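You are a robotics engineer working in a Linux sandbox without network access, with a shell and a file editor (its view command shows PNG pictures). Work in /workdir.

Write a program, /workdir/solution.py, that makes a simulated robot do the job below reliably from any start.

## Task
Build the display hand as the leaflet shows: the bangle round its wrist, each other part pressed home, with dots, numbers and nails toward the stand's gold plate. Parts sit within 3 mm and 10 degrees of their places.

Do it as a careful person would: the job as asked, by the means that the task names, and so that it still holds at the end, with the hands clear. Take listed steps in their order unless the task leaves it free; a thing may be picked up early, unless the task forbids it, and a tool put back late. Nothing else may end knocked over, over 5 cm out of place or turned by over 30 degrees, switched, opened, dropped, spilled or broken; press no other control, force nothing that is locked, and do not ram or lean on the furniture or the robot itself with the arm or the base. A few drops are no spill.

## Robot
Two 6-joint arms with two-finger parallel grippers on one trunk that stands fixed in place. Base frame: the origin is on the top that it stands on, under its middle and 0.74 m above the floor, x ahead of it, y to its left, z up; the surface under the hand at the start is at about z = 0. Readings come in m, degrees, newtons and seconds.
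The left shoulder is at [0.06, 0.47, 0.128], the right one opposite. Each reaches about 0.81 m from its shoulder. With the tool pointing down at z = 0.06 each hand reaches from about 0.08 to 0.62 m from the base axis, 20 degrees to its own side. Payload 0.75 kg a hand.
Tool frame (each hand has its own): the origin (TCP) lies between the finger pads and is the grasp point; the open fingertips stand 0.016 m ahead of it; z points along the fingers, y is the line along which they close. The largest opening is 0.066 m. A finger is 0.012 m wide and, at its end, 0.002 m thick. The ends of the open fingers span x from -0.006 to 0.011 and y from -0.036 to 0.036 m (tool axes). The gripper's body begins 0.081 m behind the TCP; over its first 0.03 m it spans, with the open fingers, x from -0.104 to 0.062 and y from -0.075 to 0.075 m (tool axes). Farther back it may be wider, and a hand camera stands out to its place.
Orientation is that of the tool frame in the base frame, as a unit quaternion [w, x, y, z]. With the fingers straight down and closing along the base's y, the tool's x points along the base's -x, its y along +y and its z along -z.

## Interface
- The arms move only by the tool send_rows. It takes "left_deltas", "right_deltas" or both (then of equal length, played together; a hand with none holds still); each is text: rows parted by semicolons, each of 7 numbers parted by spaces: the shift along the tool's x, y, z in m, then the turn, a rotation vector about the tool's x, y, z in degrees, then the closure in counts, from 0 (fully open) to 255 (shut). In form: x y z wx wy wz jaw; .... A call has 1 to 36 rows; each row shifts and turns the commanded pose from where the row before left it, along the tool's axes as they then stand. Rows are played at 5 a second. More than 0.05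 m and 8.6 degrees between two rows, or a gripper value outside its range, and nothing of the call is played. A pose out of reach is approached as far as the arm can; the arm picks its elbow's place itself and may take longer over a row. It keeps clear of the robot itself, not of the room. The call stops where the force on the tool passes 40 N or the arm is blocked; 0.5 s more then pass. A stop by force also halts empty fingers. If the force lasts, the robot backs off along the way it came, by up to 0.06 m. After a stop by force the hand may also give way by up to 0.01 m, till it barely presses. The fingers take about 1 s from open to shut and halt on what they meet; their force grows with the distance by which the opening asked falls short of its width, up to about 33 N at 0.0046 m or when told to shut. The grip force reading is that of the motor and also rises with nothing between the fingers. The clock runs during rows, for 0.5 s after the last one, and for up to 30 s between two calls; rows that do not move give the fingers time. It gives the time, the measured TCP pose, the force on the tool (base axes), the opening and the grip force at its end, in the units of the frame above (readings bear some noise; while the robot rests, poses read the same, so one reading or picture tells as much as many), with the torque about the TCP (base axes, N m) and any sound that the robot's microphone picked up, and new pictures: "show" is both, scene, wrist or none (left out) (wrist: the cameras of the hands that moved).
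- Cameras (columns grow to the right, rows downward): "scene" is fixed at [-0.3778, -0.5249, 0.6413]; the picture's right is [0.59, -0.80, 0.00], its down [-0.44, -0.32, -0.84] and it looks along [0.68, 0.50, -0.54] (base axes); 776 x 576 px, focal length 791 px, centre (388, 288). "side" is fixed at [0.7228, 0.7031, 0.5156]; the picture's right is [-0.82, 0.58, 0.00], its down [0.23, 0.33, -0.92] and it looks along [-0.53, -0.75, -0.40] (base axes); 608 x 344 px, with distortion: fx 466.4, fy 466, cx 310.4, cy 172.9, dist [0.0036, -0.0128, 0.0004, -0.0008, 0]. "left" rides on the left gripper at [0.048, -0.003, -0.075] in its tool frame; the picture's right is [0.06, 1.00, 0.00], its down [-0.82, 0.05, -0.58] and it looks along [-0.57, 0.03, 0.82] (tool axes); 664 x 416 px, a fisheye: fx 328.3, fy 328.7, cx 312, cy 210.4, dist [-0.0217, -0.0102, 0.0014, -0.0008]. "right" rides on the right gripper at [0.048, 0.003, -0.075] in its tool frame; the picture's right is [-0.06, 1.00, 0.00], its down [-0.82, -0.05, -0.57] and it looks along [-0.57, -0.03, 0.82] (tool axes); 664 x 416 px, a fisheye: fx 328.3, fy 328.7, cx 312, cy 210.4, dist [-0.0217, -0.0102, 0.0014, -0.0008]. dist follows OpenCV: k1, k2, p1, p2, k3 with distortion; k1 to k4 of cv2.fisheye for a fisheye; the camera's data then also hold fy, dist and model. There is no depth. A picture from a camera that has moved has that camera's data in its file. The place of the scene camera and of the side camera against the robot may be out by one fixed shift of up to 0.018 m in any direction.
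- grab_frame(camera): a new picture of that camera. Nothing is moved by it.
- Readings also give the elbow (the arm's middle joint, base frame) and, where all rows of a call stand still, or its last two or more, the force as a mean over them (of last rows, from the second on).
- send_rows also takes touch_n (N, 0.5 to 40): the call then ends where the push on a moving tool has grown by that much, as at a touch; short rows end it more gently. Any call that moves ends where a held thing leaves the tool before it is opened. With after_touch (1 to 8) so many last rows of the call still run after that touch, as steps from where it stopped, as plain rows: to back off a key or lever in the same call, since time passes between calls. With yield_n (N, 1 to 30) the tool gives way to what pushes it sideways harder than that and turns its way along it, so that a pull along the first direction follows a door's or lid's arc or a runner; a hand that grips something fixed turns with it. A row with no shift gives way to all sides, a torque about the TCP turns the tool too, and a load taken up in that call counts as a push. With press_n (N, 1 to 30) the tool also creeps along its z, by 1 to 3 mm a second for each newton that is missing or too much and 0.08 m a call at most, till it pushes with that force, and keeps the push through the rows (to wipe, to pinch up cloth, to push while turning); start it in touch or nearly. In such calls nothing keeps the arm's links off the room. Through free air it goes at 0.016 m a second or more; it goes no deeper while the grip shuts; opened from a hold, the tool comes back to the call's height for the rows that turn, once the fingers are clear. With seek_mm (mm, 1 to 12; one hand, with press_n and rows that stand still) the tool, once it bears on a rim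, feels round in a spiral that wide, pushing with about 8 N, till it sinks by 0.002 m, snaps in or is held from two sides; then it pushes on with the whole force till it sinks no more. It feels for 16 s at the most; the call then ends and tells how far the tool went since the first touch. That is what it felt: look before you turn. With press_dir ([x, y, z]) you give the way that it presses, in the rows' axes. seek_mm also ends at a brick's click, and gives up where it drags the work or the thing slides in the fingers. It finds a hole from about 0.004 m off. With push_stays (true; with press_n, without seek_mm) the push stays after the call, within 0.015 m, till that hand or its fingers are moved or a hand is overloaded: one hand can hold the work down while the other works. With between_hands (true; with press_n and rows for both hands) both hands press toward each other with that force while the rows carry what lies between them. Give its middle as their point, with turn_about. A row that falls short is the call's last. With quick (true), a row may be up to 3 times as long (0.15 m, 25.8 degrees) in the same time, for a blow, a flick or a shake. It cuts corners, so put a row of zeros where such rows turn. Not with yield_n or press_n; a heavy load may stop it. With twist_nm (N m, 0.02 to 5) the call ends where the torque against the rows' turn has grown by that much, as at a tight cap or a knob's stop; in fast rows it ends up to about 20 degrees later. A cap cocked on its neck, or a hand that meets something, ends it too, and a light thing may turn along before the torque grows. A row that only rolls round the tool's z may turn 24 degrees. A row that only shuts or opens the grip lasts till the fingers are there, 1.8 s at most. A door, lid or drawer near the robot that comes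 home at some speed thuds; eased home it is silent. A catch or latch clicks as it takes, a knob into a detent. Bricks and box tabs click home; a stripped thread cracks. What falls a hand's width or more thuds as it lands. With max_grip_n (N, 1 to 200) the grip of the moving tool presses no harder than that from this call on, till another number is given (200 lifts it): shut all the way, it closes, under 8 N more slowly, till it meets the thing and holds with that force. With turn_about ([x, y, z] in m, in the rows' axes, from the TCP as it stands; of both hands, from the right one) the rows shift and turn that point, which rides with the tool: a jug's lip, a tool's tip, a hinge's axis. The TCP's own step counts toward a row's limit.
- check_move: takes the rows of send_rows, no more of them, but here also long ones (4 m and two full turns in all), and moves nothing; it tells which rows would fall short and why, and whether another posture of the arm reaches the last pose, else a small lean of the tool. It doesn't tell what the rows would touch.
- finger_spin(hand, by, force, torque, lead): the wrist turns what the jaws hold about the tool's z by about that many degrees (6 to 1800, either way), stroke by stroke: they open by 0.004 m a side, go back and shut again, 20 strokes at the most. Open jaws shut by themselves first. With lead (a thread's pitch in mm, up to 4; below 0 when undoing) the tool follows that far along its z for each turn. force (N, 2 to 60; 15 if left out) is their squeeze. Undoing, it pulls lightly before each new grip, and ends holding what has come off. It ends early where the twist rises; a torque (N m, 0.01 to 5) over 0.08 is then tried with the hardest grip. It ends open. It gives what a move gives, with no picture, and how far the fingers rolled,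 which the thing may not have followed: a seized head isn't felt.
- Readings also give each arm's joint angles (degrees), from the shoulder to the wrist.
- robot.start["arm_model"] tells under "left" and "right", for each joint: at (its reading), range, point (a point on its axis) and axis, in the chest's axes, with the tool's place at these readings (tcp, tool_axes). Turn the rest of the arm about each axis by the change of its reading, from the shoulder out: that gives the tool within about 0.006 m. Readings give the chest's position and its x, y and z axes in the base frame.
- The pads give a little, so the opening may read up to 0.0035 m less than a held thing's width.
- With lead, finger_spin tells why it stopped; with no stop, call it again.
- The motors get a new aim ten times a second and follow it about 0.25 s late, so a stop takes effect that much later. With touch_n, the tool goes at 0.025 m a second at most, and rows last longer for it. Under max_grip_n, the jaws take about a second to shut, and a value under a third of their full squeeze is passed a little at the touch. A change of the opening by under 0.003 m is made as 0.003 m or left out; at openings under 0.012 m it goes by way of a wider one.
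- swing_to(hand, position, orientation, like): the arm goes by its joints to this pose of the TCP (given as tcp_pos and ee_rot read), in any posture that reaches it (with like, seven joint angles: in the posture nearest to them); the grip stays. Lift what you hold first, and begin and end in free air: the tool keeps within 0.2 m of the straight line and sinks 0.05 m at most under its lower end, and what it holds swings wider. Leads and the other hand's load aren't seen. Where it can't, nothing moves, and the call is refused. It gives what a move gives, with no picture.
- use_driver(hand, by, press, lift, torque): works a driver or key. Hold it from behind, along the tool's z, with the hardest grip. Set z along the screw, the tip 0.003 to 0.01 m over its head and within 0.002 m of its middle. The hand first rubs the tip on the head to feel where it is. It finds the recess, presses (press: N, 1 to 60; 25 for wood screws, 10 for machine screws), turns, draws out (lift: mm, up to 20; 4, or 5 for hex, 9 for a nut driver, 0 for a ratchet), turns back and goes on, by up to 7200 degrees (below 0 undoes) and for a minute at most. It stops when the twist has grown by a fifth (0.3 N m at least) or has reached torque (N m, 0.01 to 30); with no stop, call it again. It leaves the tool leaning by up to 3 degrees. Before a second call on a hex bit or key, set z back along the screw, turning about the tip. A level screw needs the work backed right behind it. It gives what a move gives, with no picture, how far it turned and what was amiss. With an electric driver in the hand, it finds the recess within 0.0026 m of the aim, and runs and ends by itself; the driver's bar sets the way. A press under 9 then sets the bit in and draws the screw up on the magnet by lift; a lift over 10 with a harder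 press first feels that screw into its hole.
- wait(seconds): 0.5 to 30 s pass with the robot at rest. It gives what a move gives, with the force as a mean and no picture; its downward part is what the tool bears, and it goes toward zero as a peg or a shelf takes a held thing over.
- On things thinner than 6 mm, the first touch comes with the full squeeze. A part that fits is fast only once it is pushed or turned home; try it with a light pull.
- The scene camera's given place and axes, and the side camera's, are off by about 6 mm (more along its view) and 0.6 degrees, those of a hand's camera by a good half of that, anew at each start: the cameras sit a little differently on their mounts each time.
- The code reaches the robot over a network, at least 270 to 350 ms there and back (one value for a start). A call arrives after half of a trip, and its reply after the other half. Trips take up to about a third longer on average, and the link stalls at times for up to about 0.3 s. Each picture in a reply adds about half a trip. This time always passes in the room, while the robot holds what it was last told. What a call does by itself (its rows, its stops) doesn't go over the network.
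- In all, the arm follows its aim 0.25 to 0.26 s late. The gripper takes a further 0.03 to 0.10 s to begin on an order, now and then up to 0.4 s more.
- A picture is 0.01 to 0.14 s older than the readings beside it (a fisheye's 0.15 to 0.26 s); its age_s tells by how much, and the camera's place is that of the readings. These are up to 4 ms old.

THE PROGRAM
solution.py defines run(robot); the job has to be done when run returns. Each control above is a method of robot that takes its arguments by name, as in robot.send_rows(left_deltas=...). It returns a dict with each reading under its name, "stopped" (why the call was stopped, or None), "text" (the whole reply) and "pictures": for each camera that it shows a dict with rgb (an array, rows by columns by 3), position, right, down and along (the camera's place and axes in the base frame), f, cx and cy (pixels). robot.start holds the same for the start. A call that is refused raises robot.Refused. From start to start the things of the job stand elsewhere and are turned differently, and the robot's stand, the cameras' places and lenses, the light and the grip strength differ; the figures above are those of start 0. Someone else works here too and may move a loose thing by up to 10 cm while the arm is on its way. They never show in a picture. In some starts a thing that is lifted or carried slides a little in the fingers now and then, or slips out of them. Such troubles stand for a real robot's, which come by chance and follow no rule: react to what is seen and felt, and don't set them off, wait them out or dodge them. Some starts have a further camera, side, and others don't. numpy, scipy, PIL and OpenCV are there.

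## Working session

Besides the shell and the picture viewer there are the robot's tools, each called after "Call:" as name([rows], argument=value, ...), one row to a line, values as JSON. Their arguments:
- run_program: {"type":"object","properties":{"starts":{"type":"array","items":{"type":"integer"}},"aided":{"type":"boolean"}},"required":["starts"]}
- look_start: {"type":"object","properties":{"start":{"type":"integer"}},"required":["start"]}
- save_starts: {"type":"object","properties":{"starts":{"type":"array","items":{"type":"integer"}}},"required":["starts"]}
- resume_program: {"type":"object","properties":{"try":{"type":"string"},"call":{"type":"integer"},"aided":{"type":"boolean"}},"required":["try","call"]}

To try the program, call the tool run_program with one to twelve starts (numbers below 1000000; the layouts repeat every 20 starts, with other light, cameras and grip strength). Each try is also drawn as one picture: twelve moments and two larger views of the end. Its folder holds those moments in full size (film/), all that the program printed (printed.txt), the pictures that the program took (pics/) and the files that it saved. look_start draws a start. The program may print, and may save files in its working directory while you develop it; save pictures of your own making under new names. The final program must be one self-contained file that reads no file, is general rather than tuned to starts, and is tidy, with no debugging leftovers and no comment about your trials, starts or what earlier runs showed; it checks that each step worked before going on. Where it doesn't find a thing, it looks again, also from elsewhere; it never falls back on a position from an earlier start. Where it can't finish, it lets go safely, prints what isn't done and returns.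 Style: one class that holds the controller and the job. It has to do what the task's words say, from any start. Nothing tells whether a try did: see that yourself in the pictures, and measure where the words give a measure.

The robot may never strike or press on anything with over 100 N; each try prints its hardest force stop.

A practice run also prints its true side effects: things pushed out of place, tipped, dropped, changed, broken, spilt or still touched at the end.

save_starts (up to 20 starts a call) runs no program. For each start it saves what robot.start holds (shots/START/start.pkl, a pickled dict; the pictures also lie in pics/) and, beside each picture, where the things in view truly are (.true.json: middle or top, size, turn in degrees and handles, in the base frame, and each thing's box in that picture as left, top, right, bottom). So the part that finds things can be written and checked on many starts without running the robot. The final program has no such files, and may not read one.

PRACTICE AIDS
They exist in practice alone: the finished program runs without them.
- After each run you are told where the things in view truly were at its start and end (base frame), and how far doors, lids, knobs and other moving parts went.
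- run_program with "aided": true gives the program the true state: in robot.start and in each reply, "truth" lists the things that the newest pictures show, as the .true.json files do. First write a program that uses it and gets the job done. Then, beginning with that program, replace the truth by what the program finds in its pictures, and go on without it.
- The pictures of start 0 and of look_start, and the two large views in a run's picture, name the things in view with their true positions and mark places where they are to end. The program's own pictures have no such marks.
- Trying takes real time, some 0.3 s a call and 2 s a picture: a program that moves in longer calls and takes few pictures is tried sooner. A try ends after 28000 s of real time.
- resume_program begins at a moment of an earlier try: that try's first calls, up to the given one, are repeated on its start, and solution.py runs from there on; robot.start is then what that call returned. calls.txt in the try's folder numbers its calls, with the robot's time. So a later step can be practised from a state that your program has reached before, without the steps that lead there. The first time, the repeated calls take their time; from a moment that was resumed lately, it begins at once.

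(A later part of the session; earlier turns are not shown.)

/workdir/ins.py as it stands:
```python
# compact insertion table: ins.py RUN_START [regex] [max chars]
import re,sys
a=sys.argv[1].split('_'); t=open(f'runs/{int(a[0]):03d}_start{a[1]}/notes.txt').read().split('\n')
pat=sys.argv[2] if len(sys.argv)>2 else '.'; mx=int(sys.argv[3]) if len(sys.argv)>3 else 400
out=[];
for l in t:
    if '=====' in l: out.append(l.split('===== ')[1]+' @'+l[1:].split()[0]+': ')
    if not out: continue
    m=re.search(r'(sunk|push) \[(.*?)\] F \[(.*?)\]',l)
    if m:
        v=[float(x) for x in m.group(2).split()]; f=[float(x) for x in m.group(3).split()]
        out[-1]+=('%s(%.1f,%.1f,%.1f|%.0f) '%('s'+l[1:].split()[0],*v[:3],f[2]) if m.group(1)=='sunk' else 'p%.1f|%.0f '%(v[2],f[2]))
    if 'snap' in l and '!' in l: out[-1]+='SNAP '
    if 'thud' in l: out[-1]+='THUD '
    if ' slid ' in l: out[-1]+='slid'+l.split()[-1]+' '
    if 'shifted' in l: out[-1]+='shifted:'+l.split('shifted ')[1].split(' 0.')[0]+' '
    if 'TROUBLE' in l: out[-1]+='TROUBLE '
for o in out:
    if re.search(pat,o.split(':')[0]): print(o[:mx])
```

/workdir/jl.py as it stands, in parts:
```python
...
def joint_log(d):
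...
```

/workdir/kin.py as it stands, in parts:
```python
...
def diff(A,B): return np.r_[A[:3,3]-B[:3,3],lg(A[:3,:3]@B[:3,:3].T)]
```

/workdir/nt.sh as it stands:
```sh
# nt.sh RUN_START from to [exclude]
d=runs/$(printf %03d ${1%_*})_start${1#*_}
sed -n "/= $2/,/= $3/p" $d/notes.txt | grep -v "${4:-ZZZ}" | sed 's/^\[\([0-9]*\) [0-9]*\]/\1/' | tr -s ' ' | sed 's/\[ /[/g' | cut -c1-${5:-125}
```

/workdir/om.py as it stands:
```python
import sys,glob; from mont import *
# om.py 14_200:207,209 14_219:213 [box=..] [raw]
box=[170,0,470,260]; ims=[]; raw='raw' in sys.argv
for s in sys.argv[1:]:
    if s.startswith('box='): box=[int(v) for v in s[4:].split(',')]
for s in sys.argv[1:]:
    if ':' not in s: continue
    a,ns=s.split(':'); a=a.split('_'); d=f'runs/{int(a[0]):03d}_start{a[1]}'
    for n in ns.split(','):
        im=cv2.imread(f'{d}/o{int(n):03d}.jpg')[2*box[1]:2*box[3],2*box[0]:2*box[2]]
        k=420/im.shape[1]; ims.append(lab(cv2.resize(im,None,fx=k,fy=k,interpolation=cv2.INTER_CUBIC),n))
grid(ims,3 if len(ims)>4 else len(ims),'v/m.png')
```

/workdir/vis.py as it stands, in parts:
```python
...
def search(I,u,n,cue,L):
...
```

```bash
cd /workdir && ls runs/*/log.pkl; cat > t31.py <<'E'
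import re,glob,sys,numpy as np
first={'jaws':[],'part':[],'again':[]}; later={'jaws':[],'part':[],'again':[]}; cnt={'jaws':[],'part':[],'again':[]}
for f in glob.glob(f'runs/{sys.argv[1]}_*/notes.txt'):
    seq=[]; kind=None; sunk=False
    for l in open(f):
        m=re.search(r' miss (.*?) \[(.*?)\]',l)
        if m:
            seq.append([float(x) for x in m.group(2).split()]); kind='jaws' if 'jaws' in m.group(1) else 'again' if sunk else 'part'
        else:
            if seq: first[kind].append(seq[0][2]); later[kind]+=[s[2] for s in seq[1:]]; cnt[kind].append(len(seq)); seq=[]
            if ' sunk ' in l: sunk=True
            if '=====' in l: sunk=False
for k in first:
    for n,d in(('first',first),('later',later),('count',cnt)): print(k,n,len(d[k]),np.percentile(d[k],[0,1,5,25,50,75,95,99,100]).round(1))
E
python3 t31.py 015; python3 t31.py 016
```

```text
runs/004_start3/log.pkl
runs/005_start1/log.pkl
runs/005_start14/log.pkl
runs/005_start17/log.pkl
runs/005_start9/log.pkl
runs/006_start3/log.pkl
runs/007_start5/log.pkl
runs/008_start100/log.pkl
runs/008_start101/log.pkl
runs/008_start102/log.pkl
runs/008_start104/log.pkl
runs/008_start106/log.pkl
runs/008_start107/log.pkl
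runs/008_start108/log.pkl
runs/008_start109/log.pkl
runs/008_start111/log.pkl
runs/008_start117/log.pkl
runs/009_start200/log.pkl
runs/009_start209/log.pkl
runs/010_start205/log.pkl
runs/011_start205/log.pkl
runs/012_start205/log.pkl
runs/013_start205/log.pkl
runs/014_start209/log.pkl
jaws first 141 [-4.2 -3.4 -2.7 -1.4 -0.3  0.6  2.1  4.3  6.9]
jaws later 152 [-9.3 -6.5 -1.9 -0.5  0.   0.7  2.2  3.8 11.1]
jaws count 141 [1.  1.  1.  1.  2.  2.  4.  5.6 8. ]
part first 138 [-33.   -3.4  -2.    0.4   1.8   3.9   5.8   7.7   9.1]
part later 452 [-18.1  -6.2  -3.9  -1.4  -0.    1.3   4.2   6.2  21.4]
part count 138 [1. 1. 2. 3. 3. 6. 8. 8. 8.]
again first 148 [-13.3 -11.2  -8.5  -4.5  -1.5  -0.3   1.7   4.2   5. ]
again later 546 [-6.  -4.9 -3.6 -1.  -0.   1.2  3.2  4.7 13.3]
again count 148 [1.  1.5 2.  3.  4.  6.2 8.  8.  8. ]
jaws first 87 [-5.  -4.5 -3.1 -1.2 -0.1  1.   3.2  7.  10.5]
jaws later 88 [-5.9 -5.6 -1.5 -0.3  0.   0.5  2.   2.5  3.3]
jaws count 87 [1.  1.  1.  1.  2.  2.  3.7 5.3 7. ]
part first 81 [-10.3  -6.2  -1.8   0.9   2.7   4.8   6.2   8.3   8.5]
part later 213 [-13.3  -7.5  -4.9  -1.1   0.2   1.8   5.2   8.2  10.4]
part count 81 [1. 1. 2. 2. 3. 5. 8. 8. 8.]
again first 20 [-12.2 -12.  -11.2  -8.   -3.9  -0.2   1.9   4.1   4.7]
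again later 80 [-8.9 -7.3 -4.6 -1.8 -0.   2.8  5.8  8.3 14.2]
again count 20 [2.  2.2 3.  3.  4.5 7.  8.  8.  8. ]
```

```bash
cd /workdir && head -30 cm.py; head -20 jl.py; wc -l runs/01[0-3]_start205/calls.txt runs/014_start209/calls.txt
```

```text
import sys,pickle,cv2,numpy as np; from mont import grid,lab
a=sys.argv[1].split('_'); d=f'runs/{int(a[0]):03d}_start{a[1]}'; L=pickle.load(open(d+'/log.pkl','rb'))
box=[int(v) for v in sys.argv[3].split(',')]; k=float(sys.argv[4]) if len(sys.argv)>4 else 3
ims=[lab(cv2.resize(list(L[int(n)][2]['pictures'].values())[0]['rgb'][box[1]:box[3],box[0]:box[2],::-1],None,fx=k,fy=k,interpolation=cv2.INTER_CUBIC),n) for n in sys.argv[2].split(',')]
grid(ims,int(sys.argv[5]) if len(sys.argv)>5 else 3,'v/m.png')
import pickle,glob,sys; from dbg import *
def joint_log(d):
    L=pickle.load(open(d+'/log.pkl','rb')); st=L[0][2]; ch={h:chain_of(st,h) for h in('left','right')}
    q={h:ch[h].rest.copy() for h in ch}; c={h:None for h in ch}; out=[]
    for i,(k,a,r) in enumerate(L[1:],1):
        if k=='grab_frame' or 'refused' in r: continue
        h=a.get('hand') or ('left' if 'left_deltas' in a else 'right'); C=ch[h]
        q1=backward(C,inverse(C.shoulder)@tool_reading(r,h),np.array(r[h+'_joint angles'])[JOINTS]*DEG)
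        if k=='swing_to': c[h]=np.array(a['like'])[JOINTS]*DEG
        elif c[h] is not None:
            c0=c[h]; path=[c0]
            for row in a[h+'_deltas'].split(';'):
                v=np.array(row.split(),float); path.append(backward(C,moved(forward(C,path[-1])[0],v[:6]*[1,1,1,DEG,DEG,DEG]),path[-1]))
            c[h]=path[-1]
            out.append(Record(i=i,h=h,q0=q[h]/DEG,q1=q1/DEG,c=np.array(path)/DEG,F=np.array(r[h+'_wrist_force']),stop=r['stopped'],t=r['time']))
            if r['stopped']: c[h]=None
        q[h]=q1
    return out
  107 runs/010_start205/calls.txt
   83 runs/011_start205/calls.txt
  244 runs/012_start205/calls.txt
  452 runs/013_start205/calls.txt
  108 runs/014_start209/calls.txt
  994 total
```

```bash
cd /workdir && cat > t32.py <<'E'
from jl import *
np.set_printoptions(precision=2,suppress=True,linewidth=200)
o=joint_log('runs/013_start205')
n=0
for r in o:
    if r.h=='right' and r.q1[2]<70 and 290<r.i<400:
        print(r.i,len(r.c)-1,'q',r.q1[1:3].round(0),'dc',(r.c[-1]-r.c[0])[[0,1,2,4]],'amp',(r.c.max(0)-r.c[-1])[1:3],(r.c.min(0)-r.c[-1])[1:3],'lag',(r.c[-1]-r.q1)[:5],'Fz',r.F[2])
E
python3 t32.py | tr -s ' ' | sed 's/\[ /[/g' | head -56
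```

```text
(no output)
```

```bash
cd /workdir && cat > t32.py <<'E'
from jl import *
np.set_printoptions(precision=2,suppress=True,linewidth=200)
o=joint_log(sys.argv[1])
print(len(o),o[0].i,o[-1].i)
for r in o:
    if r.q1[2]<75:
        print(r.i,len(r.c)-1,'q',r.q1[1:3].round(0),'dc',(r.c[-1]-r.c[0])[[1,2]],'amp',(r.c.max(0)-r.c[-1])[1:3],(r.c.min(0)-r.c[-1])[1:3],'lag',(r.c[-1]-r.q1)[:5],'Fz',r.F[2])
E
python3 t32.py runs/013_start205 | tr -s ' ' | sed 's/\[ /[/g' | head -50
```

```text
451 2 452
3 14 q [28. 55.] dc [49.58 -57.8 ] amp [0. 57.8] [-49.58 0. ] lag [0.05 -0.58 -0.46 -0.08 -0.16] Fz -3.8
4 9 q [30. 54.] dc [0.95 -1.06] amp [2.19 1.06] [-0.95 -7.63] lag [0.12 -2. -0.16 -0.24 -0.3 ] Fz 2.6
5 8 q [30. 53.] dc [0.19 -1.14] amp [0.51 1.14] [-0.19 -2.78] lag [-0.13 -1.83 -0.14 -0.09 -0.31] Fz 3.6
6 3 q [30. 54.] dc [-0.16 1.04] amp [0.16 0. ] [0. -1.04] lag [-0.16 -1.87 -0.13 -0. -0.34] Fz 2.6
7 3 q [30. 55.] dc [-0.14 1.01] amp [0.14 0. ] [0. -1.01] lag [-0.11 -1.99 -0.05 -0.09 -0.23] Fz 1.9
8 12 q [30. 54.] dc [-0.54 -0.82] amp [1.96 0.82] [-1.3 -5.89] lag [0.1 -1.76 -0.48 0.03 -0. ] Fz 2.5
9 8 q [30. 53.] dc [0.25 -1.19] amp [0.54 1.19] [-0.25 -2.83] lag [-0.04 -1.53 -0.57 -0.14 -0. ] Fz 3.5
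10 3 q [30. 54.] dc [-0.17 1.06] amp [0.17 0. ] [0. -1.06] lag [-0.07 -1.76 0.04 -0.14 -0.39] Fz 2.7
11 3 q [30. 55.] dc [-0.15 1.02] amp [0.15 0. ] [0. -1.02] lag [-0.1 -1.89 0.23 -0.05 -0.51] Fz 4.0
12 11 q [29. 56.] dc [-0.86 0.98] amp [1.84 0. ] [0. -6.86] lag [0.07 -2.1 -0.01 -0.08 -0.16] Fz 1.9
13 8 q [29. 55.] dc [-0.05 -0.76] amp [0.46 0.76] [0. -2.69] lag [0.04 -1.89 -0.15 -0.08 -0.23] Fz 1.4
14 8 q [29. 55.] dc [0.24 -0.6 ] amp [0.48 0.6 ] [-0.24 -2.73] lag [0.02 -1.63 -0.77 -0.08 0.13] Fz 3.3
15 8 q [29. 54.] dc [0.26 -0.63] amp [0.51 0.63] [-0.26 -2.78] lag [0.03 -1.49 0.19 -0.07 -0.39] Fz 3.1
16 8 q [29. 55.] dc [-0.34 1.2 ] amp [0.45 0. ] [0. -2.68] lag [0.03 -1.7 -0.32 -0.1 -0.09] Fz 2.8
17 3 q [29. 57.] dc [-0.14 1.01] amp [0.14 0. ] [0. -1.01] lag [0.03 -1.79 -0.48 -0.1 0.16] Fz 3.4
18 3 q [29. 57.] dc [-0.13 0.98] amp [0.13 0. ] [0. -0.98] lag [0.04 -1.93 -0.02 -0.1 -0.16] Fz 3.3
19 12 q [26. 61.] dc [-2.36 2.65] amp [2.51 0. ] [-0.9 -5.37] lag [-0.09 -1.4 -0.78 0.01 0.1 ] Fz 2.9
20 8 q [26. 58.] dc [0.54 -1.47] amp [0.38 1.47] [-0.54 -2.53] lag [-0.02 -0.84 -0.18 0.04 -0.07] Fz 3.4
21 8 q [26. 60.] dc [-0.26 1.1 ] amp [0.33 0. ] [0. -2.45] lag [0.21 -1.16 -0.25 0.02 -0.1 ] Fz 2.0
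22 8 q [26. 60.] dc [0.01 -0.1 ] amp [0.33 0.1 ] [-0.01 -2.46] lag [0.05 -1.06 -0.56 0.02 0.1 ] Fz 2.8
23 8 q [26. 59.] dc [0.1 -0.28] amp [0.34 0.28] [-0.1 -2.48] lag [-0.12 -1.02 -0.28 0. -0.05] Fz 3.1
24 3 q [26. 60.] dc [-0.11 0.94] amp [0.11 0. ] [0. -0.94] lag [-0.07 -1.13 -0.2 -0. -0.02] Fz 3.1
25 3 q [26. 61.] dc [-0.09 0.91] amp [0.09 0. ] [0. -0.91] lag [-0.03 -1.2 -0.23 -0.07 -0.01] Fz 2.4
26 11 q [28. 58.] dc [1. -3.34] amp [5.86 3.34] [-1. -13.76] lag [-0.02 -1.99 -0.06 -0. -0.13] Fz 2.5
27 8 q [27. 57.] dc [0.11 -0.93] amp [0.43 0.93] [-0.11 -2.64] lag [-0.25 -1.87 -0.24 0.08 0.01] Fz 2.9
28 8 q [28. 57.] dc [0.06 -0.39] amp [0.45 0.39] [-0.06 -2.67] lag [-0.17 -1.85 -0.33 0.01 -0. ] Fz 2.9
29 8 q [27. 56.] dc [0.1 -0.33] amp [0.47 0.33] [-0.1 -2.69] lag [-0.19 -1.66 -0.55 -0. 0.19] Fz 3.5
30 8 q [28. 56.] dc [0.05 -0.09] amp [0.47 0.09] [-0.05 -2.7 ] lag [-0.24 -1.73 -0.12 0.08 -0.08] Fz 2.9
31 8 q [27. 56.] dc [-0.15 0.42] amp [0.45 0. ] [0. -2.67] lag [-0.18 -1.8 -0.23 0.09 -0.07] Fz 3.8
32 3 q [27. 57.] dc [-0.14 1.01] amp [0.14 0. ] [0. -1.01] lag [-0.17 -1.93 -0.05 0.09 -0.11] Fz 2.6
33 3 q [27. 58.] dc [-0.13 0.98] amp [0.13 0. ] [0. -0.98] lag [-0.21 -1.99 0.06 0.19 -0.23] Fz 2.4
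34 11 q [29. 57.] dc [1.12 -1.55] amp [4.15 1.55] [-1.12 -10.89] lag [-0.05 -1.98 0.02 -0.07 -0.06] Fz 2.6
35 8 q [28. 56.] dc [0.07 -0.82] amp [0.43 0.82] [-0.07 -2.63] lag [-0.09 -1.74 -0.48 -0.07 0.21] Fz 3.2
36 8 q [28. 55.] dc [0.26 -0.76] amp [0.46 0.76] [-0.26 -2.69] lag [-0.14 -1.61 0.02 -0.02 -0.18] Fz 3.0
37 8 q [28. 56.] dc [-0.07 0.41] amp [0.44 0. ] [0. -2.65] lag [-0.18 -1.6 -0.47 0.01 0.14] Fz 3.3
38 3 q [28. 57.] dc [-0.14 1. ] amp [0.14 0. ] [0. -1.] lag [-0.16 -1.69 -0.55 -0.06 0.22] Fz 3.3
39 3 q [28. 58.] dc [-0.12 0.97] amp [0.12 0. ] [0. -0.97] lag [-0.15 -1.74 -0.5 -0.06 0.22] Fz 1.8
40 12 q [26. 59.] dc [-2.3 1.64] amp [3.23 0. ] [0. -9.27] lag [-0.06 -1.96 -0.25 0.02 -0.13] Fz 2.1
41 8 q [26. 58.] dc [0.41 -1.5 ] amp [0.42 1.5 ] [-0.41 -2.62] lag [-0.11 -1.56 -0.28 0.06 -0.1 ] Fz 2.0
42 3 q [26. 59.] dc [-0.14 0.99] amp [0.14 0. ] [0. -0.99] lag [-0.09 -1.63 -0.22 0.05 -0.08] Fz 3.4
43 3 q [26. 59.] dc [-0.12 0.96] amp [0.12 0. ] [0. -0.96] lag [-0.12 -1.74 0.12 0.06 -0.31] Fz 2.6
44 11 q [26. 60.] dc [0.13 -0.53] amp [1.73 0.53] [-1.37 -5.45] lag [0.12 -1.56 -0.57 0.1 0.12] Fz 2.5
45 8 q [26. 57.] dc [0.54 -1.51] amp [0.41 1.51] [-0.54 -2.59] lag [-0.14 -1.08 0.11 -0.08 -0.31] Fz 2.8
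46 8 q [26. 58.] dc [-0.1 0.78] amp [0.37 0. ] [0. -2.53] lag [-0.25 -1.2 0.15 -0.05 -0.4 ] Fz 3.5
47 8 q [26. 58.] dc [-0. 0.16] amp [0.36 0. ] [0. -2.51] lag [-0.16 -1.18 -0.05 -0.14 -0.15] Fz 2.9
48 8 q [26. 58.] dc [-0.05 0.05] amp [0.36 0. ] [0. -2.51] lag [-0.18 -1.26 0.05 -0.13 -0.17] Fz 2.4
49 3 q [26. 59.] dc [-0.11 0.95] amp [0.11 0. ] [0. -0.95] lag [-0.2 -1.38 0.18 -0.11 -0.34] Fz 3.0
50 3 q [26. 60.] dc [-0.1 0.92] amp [0.1 0. ] [0. -0.92] lag [-0.34 -1.42 0.13 -0.07 -0. ] Fz 3.6
51 12 q [30. 53.] dc [3.32 -7.33] amp [4.14 7.33] [-3.32 -10.98] lag [-0.2 -2.23 0.23 0.11 -0.16] Fz 3.5
```

```bash
cd /workdir && cat > pk.py <<'E'
# pecks per part: pk.py 015
import re,glob,sys
for f in sorted(glob.glob(f'runs/{sys.argv[1]}_*/notes.txt')):
    t=open(f).read(); o=[]
    for sec in t.split('===== ')[1:]:
        n=sec.split('\n')[0]; o.append('%s%s%d%s'%(n[:2],'N'*('nail' in n),sec.count(' sunk '),'!'*('TROUBLE' in sec)))
    print(f.split('start')[1][:-10],' '.join(o)[:150], t.strip().split('\n')[-1].split(']')[0])
E
python3 pk.py 015;python3 pk.py 016; python3 ins.py 16_306 palm 900;  for s in 300 301 302 303 304 306 307 308 310 311; do python3 ins.py 15_$s 'palm' 150; done
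```

```text
300 wr1 ba1 pa1 th1 li1 in1 ri1 mi1 thN9! thN9! thN9! thN9! thN9! thN9! [1057 2191
301 wr1 ba1 pa1 th1 li1 in1 ri2 mi1 thN1 liN1 inN2 riN1 miN1 [560 1115
302 wr1 ba1 pa1 th1 li1 in1 ri1 mi1 thN1 liN1 inN1 riN1 miN9! miN9! miN9! miN9! miN7! miN3 [1104 2154
303 wr1 ba1 pa1 th1 li1 in1 ri1 mi1 thN1 liN2 inN1 riN1 miN1 [497 999
304 wr1 ba1 pa1 th1 li1 in1 ri1 mi1 thN1 liN1 inN1 riN1! riN0! riN0! riN0! riN0! riN0! [472 977
305 wr1 ba0! ba0! ba0! ba0! ba0! ba0! [406 1138
306 wr1 ba1 pa7 th1 li1 in1 ri1 mi1 thN1 liN1 inN1 riN1 miN1 [557 1067
307 wr1 ba1 pa1 th1 li1 in1 ri1 mi1! mi0! mi0! mi0! mi0! mi0! [410 797
308 wr2 ba1 pa1 th1 li1 in1 ri1 mi0! mi1 thN1 liN1 inN1 riN1 miN1 [551 1108
309 wr1 ba0! ba1 pa0! pa0! pa0! pa0! pa0! pa0! [202 485
310 wr1 ba1 pa1 th1 li1 in1 ri1 mi1 thN1 liN2 inN1 riN1 miN1 [539 1070
311 wr1 ba1 pa1! pa1 th1 li1 in1 ri1 mi1 thN1 liN1! liN2 inN9! inN9! inN9! inN9! inN9! inN9! [1180 2312
304 wr1 ba1 pa1 th1 li1 in1 ri1 mi1 thN1 liN2 inN2 riN1! riN1! riN2! riN1! riN0! riN0! [689 1324
306 wr1 ba1 pa9! pa1 th2 li1 in1 ri1 mi1 thN1 liN1 inN1 riN1 miN1 [680 1278
307 wr1 ba1 pa1 th1 li1 in1 ri1 mi1 thN1 liN1 inN1 riN1 miN1 [510 998
309 wr1 ba1 pa1 th1 li1 in1 ri1 mi2 thN1 liN2 inN1 riN1 miN4 [694 1435
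310 wr1 ba1 pa1 th1 li1 in1 ri0! ri1 mi1 thN1 liN3 inN2 riN1 miN1 [580 1122
311 wr1 ba1 pa1 th1 li1 in1 ri1 mi1 thN1 liN1 inN1 riN1 miN1 [531 1088
palm 0 @114: s135(0.2,0.0,17.5|4) p17.5|8 s151(2.7,0.5,17.2|12) s165(0.3,-0.2,17.6|7) p16.6|1 s183(2.2,0.8,17.4|12) s194(0.2,-1.6,17.6|6) p17.8|1 s218(3.3,0.4,17.2|9) s231(-0.2,0.0,17.3|6) p16.0|7 s248(4.9,0.9,17.0|12) s258(1.0,-0.7,17.1|5) TROUBLE 
palm 1 @259: s280(1.3,0.6,2.2|14) p2.1|16 SNAP p0.6|21 
palm 0 @118: s149(0.2,0.7,1.1|4) p1.3|7 p1.4|9 p1.4|8 p1.3|13 SNAP p0.2|18 
palm 0 @123: s162(-0.8,0.0,2.3|7) p2.1|7 p1.9|10 p1.6|11 p1.5|19 SNAP p0.8|19 
palm 0 @88: s126(-0.4,-0.8,1.1|9) p1.0|10 SNAP p0.0|17 
palm 0 @98: s132(-0.7,-0.7,1.6|11) p1.6|12 p1.5|12 SNAP p0.6|19 
palm 0 @87: s116(0.6,0.1,1.0|3) p0.9|6 p0.8|7 p0.7|9 p0.5|11 SNAP p-0.5|18 
palm 0 @101: s122(0.3,0.8,17.6|5) p17.6|6 s133(2.2,-0.3,17.3|10) s146(0.1,-0.3,17.8|5) p17.6|8 s157(2.5,0.9,17.8|10) s165(0.6,-1.6,17.9|6) p17.9|9 s18
palm 0 @85: s118(-0.4,0.1,1.1|5) p1.0|7 p1.2|10 p1.0|15 p0.9|18 SNAP p-0.1|18 
palm 0 @144: s178(-0.4,-0.2,1.5|5) p1.4|-0 p1.2|9 p1.2|10 p0.9|14 SNAP p-0.2|18 
palm 0 @134: s165(-0.1,0.2,2.3|7) p1.7|10 p1.3|13 p1.3|10 SNAP p0.7|17 
palm 0 @92: s119(0.4,0.9,0.7|3) p0.7|-3 p0.6|6 p0.4|2 p0.3|14 p0.4|16 p0.4|16 p0.3|28 p0.7|5 p0.7|9 p0.7|10 p0.7|14 p0.7|23 p0.7|29 p0.7|31 TROUBLE 
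palm 1 @149: s190(-0.3,0.5,0.6|-1) p0.4|5 p0.3|7 p0.0|12 p-0.1|15 p-0.1|14 p0.1|16 p0.1|18 p0.4|6 p0.4|11 SNAP p0.4|8 
```

```bash
cd /workdir && python3 ins.py 15_306 palm 900 | cut -c140-; sh nt.sh 15_306 'palm 0' 'thumb 0' 'miss\|scores\|row \|marks' | head -10; ls runs/015_start306 | grep -c jpg; python3 om.py 15_306:113,117 box=100,0,540,330
```

```text
p17.9|9 s180(3.9,0.6,17.2|12) s195(-0.5,0.6,3.0|6) p2.7|9 p2.6|12 p2.1|13 SNAP p1.6|20 
101 ===== palm 0
101 plan palm cost 0.82 risk 0.0 0.0 spin 0.0 at [0.6 0. 85.1] z [0.1 0. -1. ] y [0. 1. 0.] q [65.6 36.6 47.7 3.2 91.4 -15.3]
[103] look sta 0.88/114/0.4 wri 0.71/58/0.2 ban 0.71/84/0.3 pal 0.70/408/0.7
109 at [0. -0.7 -0.7 -0.5 -0.1 0. ] q [40.1 3.9 112.6 7.2 60.5 -58.8]
110 gripped 23.0 want 24.0 F [1.3 -0.8 4. ] [-0.4 -1.2 -0. -0.2 -0.4 0.1]
[112] look sta 0.82/78/0.1 wri 0.70/56/0.3 ban 0.71/85/0.3 pal 0.72/436/1.6
[114] look sta 0.89/98/0.6 wri 0.52/72/0.2 ban 0.85/49/0.3 pal 0.71/393/1.7
[118] look sta 0.94/146/0.4 ban 0.93/59/0.6 pal 0.69/419/0.7
122 sunk [0.3 0.8 17.6 0.6 -0.3 0. ] F [5.3 -10.7 5.1]
123 push [0.3 0.7 17.6 0.7 -0.5 0. ] F [2.9 -7.9 6.4] w 23.0
86[ WARN:0@0.013] global loadsave.cpp:275 findDecoder imread_('runs/015_start306/o113.jpg'): can't open/read file: check file path/integrity
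Traceback (most recent call last):
  File "/workdir/om.py", line 10, in <module>
    im=cv2.imread(f'{d}/o{int(n):03d}.jpg')[2*box[1]:2*box[3],2*box[0]:2*box[2]]
       ~~~~~~~~~~~~~~~~~~~~~~~~~~~~~~~~~~~~^^^^^^^^^^^^^^^^^^^^^^^^^^^^^^^^^^^^^
TypeError: 'NoneType' object is not subscriptable
```

```bash
cd /workdir && python3 - <<'E'
import cv2,numpy as np
a=[cv2.imread(f'runs/015_start306/o{n}.jpg')[0:640,280:960] for n in (114,118)]
cv2.imwrite('v/m.png',np.hstack(a))
E
```

```text
(no output)
```

View /workdir/v/m.png

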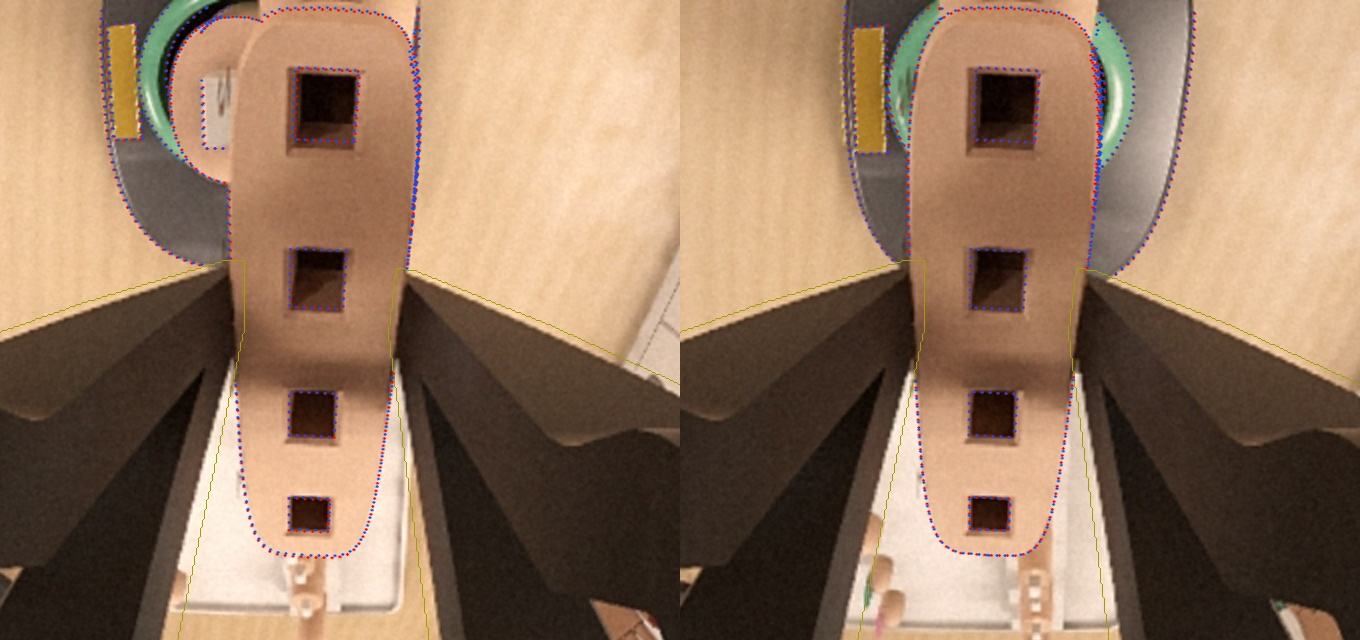

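```bash
cd /workdir && sh nt.sh 16_309 'middle 0' 'ZZ' 'miss\|scores\|row \|marks\|twist\|push\|TRUTH\|look sta\|sunk\|snap\|seated\| way' 150 | head -44
```

```text
332 ===== middle 0
332 plan middle cost 3.70 risk 0.0 0.0 spin 0.0 at [-2. 1.2 60.9] z [0.3 -0.2 -0.9] y [0.5 0.9 0. ] q [58.7 31.5 47.1 18. 86.4 -37.8]
[335] look mid 0.79/104/0.3 thuN 0.90/45/0.1 litN 0.89/46/0.1 indN 0.93/45/0.2 rinN 0.88/47/0.1
341 at [-0.6 0.5 0.8 0.1 -0.1 -0.1] q [35.2 18.8 95.9 -2.5 82.1 155.8]
342 gripped 15.2 want 15.4 F [1.7 0.3 2.3] [-1. 1.3 0.8 -0.2 -0.2 0.1]
[344] look mid 0.79/105/1.1 thuN 0.90/57/0.1 litN 0.91/50/0.0 indN 0.92/51/0.1 rinN 0.85/54/0.1
388 ===== thumb nail 0
388 plan thumb nail cost 1.60 risk 0.0 0.0 spin 0.0 at [0.6 0. 23.1] z [0.1 0. -1. ] y [0. 1. 0.] q [56.9 38.6 42.5 11.5 96.5 -69.6]
[391] look thuN 0.87/55/0.2 litN 0.84/42/0.3 indN 0.85/40/0.2 rinN 0.88/49/0.0 midN 0.83/46/0.4
397 at [0.4 1.7 -1. 0.3 -0.4 0.1] q [54.6 15.8 109.2 2.1 59.6 145.4]
398 gripped 17.2 want 17.0 F [1.1 1.6 3.8] [0.6 1.7 -0.9 0.1 -0.4 0.1]
[400] look thuN 0.89/45/0.5
400 shifted little nail 0.61 -> 0.82 [-1.2 2.5 0. 0.2 -0. -0.5]
[400] look litN 0.82/46/2.8
400 shifted index nail 0.56 -> 0.85 [-1.8 2. 0.1 0.3 -0. -0.4]
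[400] look indN 0.85/37/2.6 rinN 0.21/36/0.4
400 shifted middle nail 0.11 -> 0.81 [-1.6 3.8 0.3 0.1 0.3 -0.5]
[400] look midN 0.81/55/4.1
435 ===== little nail 0
435 plan little nail cost 7.52 risk 0.0 0.0 spin 0.0 at [-2.3 0.6 22.9] z [0.3 -0.1 -0.9] y [0.3 1. 0. ] q [61.7 39.8 33.9 20.4 93. -46.3]
[438] look litN 0.93/52/0.4 indN 0.90/52/0.3
438 shifted ring nail 0.13 -> 0.83 [-1.2 2.8 0. 0.3 -0.1 1. ]
[438] look rinN 0.83/36/3.1
445 at [0.7 -0.5 -0.3 0.3 -0.3 0.2] q [49.7 15.7 112. -2.6 69.4 159.8]
446 gripped 12.6 want 13.1 F [1.4 2.7 4.2] [0.8 -0.2 0.1 0.2 -0.2 0.2]
[448] look litN 0.88/38/0.5 indN 0.86/23/0.3 rinN 0.85/69/1.0
500 ===== index nail 0
500 plan index nail cost 2.76 risk 0.0 0.0 spin 0.0 at [-0.6 0.4 23.1] z [0.2 -0.1 -1. ] y [0.5 0.9 0. ] q [58.5 35.7 37.9 13.6 96.6 -38.4]
[503] look indN 0.91/53/0.8
509 at [0.4 0.9 -0.5 -0.1 0.1 0.1] q [41.4 8. 121.9 1.9 60.3 165.6]
510 gripped 14.4 want 14.8 F [1.5 1.7 5.6] [0.4 1. 0.2 -0. 0.1 0.1]
[512] look indN 0.95/52/0.1 rinN 0.92/42/1.6
542 ===== ring nail 0
542 plan ring nail cost 6.12 risk 0.0 0.0 spin 0.0 at [-2.3 0.6 22.9] z [0.3 -0.1 -0.9] y [0.3 1. 0. ] q [59.6 37.7 34.4 20.9 95.2 -48.5]
[545] look rinN 0.86/54/1.7
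553 at [1.5 1.8 0.7 -0.1 0.2 -0.2] q [53.1 19.9 105.3 -2. 71.1 160.4]
554 gripped 14.0 want 14.3 F [1.1 2.7 7.1] [1.5 1.8 1. -0.2 0.3 0.2]
[556] look rinN 0.91/54/0.2 midN 0.00/19/0.0
584 shifted bangle 0.60 -> 0.86 [-1.4 -1.2 2.4 -1.6 -2.1 0. ]
[584] look ban 0.86/62/3.0 pal 0.64/86/0.3 ind 0.40/24/0.1 mid 0.68/24/0.1 thuN 0.93/14/0.0 indN 0.82/26/0.4 rinN 0.71/23/0.6
584 ===== middle nail 0
584 plan middle nail cost 5.04 risk 0.0 0.0 spin 0.0 at [-0.6 2.3 22.9] z [0.1 -0.3 -0.9] y [1. 0.3 0. ] q [64.4 27.6 50.5 2. 82.8 13.2]
586 shifted middle nail 0.08 -> 0.90 [-5. 6.7 0.2 -0.1 -0.3 -0.9]
[586] look midN 0.90/76/8.3
```

```bash
cd /workdir && cat > t33.py <<'E'
from jl import *
import os
np.set_printoptions(precision=2,suppress=True,linewidth=200)
R=[]
for d in sorted(glob.glob('runs/00[5789]*')+glob.glob('runs/01[24]*')):
    if not os.path.exists(d+'/log.pkl'): continue
    try: o=joint_log(d)
    except Exception as e: print(d,repr(e)); continue
    for r in o:
        if r.stop or abs(r.F[2])>9: continue
        run=np.zeros(6)
        for s in np.diff(r.c,axis=0): run=run*(run*s>=-1e-9)+s
        R.append((d,r.h,r.q1,run,r.c[-1]-r.q1))
pickle.dump(R,open('v/lag.pkl','wb'))
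q=np.array([r[2] for r in R])*DEG; run=np.array([r[3] for r in R]); lag=np.array([r[4] for r in R])
for j in (0,1,2,3,4):
  for s in (1,-1):
    m=s*run[:,j]>2.5
    X=np.c_[np.ones(len(q)),np.sin(q[:,1]),np.sin(q[:,1]+q[:,2])-1,np.sin(q[:,1]+q[:,2]+q[:,4])][m]; y=lag[m,j]
    w=np.linalg.lstsq(X,y,rcond=None)[0]; w1=np.linalg.lstsq(X[:,:2],y,rcond=None)[0]
    print(j,s,m.sum(),'mean %.2f sd %.2f'%(y.mean(),y.std()),w,'res %.2f'%(y-X@w).std(),w1,'%.2f'%(y-X[:,:2]@w1).std())
E
python3 t33.py
```

```text
runs/005_start1 KeyError(2)
runs/005_start14 KeyError(2)
runs/005_start17 KeyError(2)
runs/005_start9 KeyError(2)
0 1 85 mean -0.53 sd 2.64 [ 0.15  2.84  7.91 -3.59] res 2.39 [-0.3   2.86] 2.43
0 -1 62 mean 0.22 sd 1.79 [-0.17 -0.33  0.89  3.83] res 1.62 [-0.35 -1.8 ] 1.73
1 1 103 mean 3.11 sd 5.88 [ 1.2  -8.62 -4.92  7.07] res 3.71 [  2.27 -11.23] 3.94
1 -1 103 mean -0.07 sd 3.21 [-1.88 -2.47 -0.42 11.39] res 2.04 [-1.52 -4.97] 2.79
2 1 135 mean 0.23 sd 1.23 [-0.31 -1.22 -4.79  1.53] res 0.96 [ 0.   -1.61] 1.06
2 -1 88 mean -0.41 sd 1.31 [-0.74 -1.51 -3.04  3.66] res 0.89 [-0.3  -1.92] 1.05
3 1 49 mean -0.73 sd 4.03 [ 0.26 -0.04 -4.31 -9.06] res 3.57 [0.07 3.1 ] 3.88
3 -1 74 mean -1.08 sd 4.70 [  1.42  -1.56  16.97 -10.85] res 3.77 [-0.27  2.16] 4.67
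4 1 64 mean -0.53 sd 1.69 [ 0.11  0.89  4.24 -3.41] res 1.35 [-0.29  1.69] 1.50
4 -1 163 mean -1.06 sd 2.66 [ 0.02  2.5   8.08 -2.95] res 2.11 [-0.71  3.88] 2.24
```

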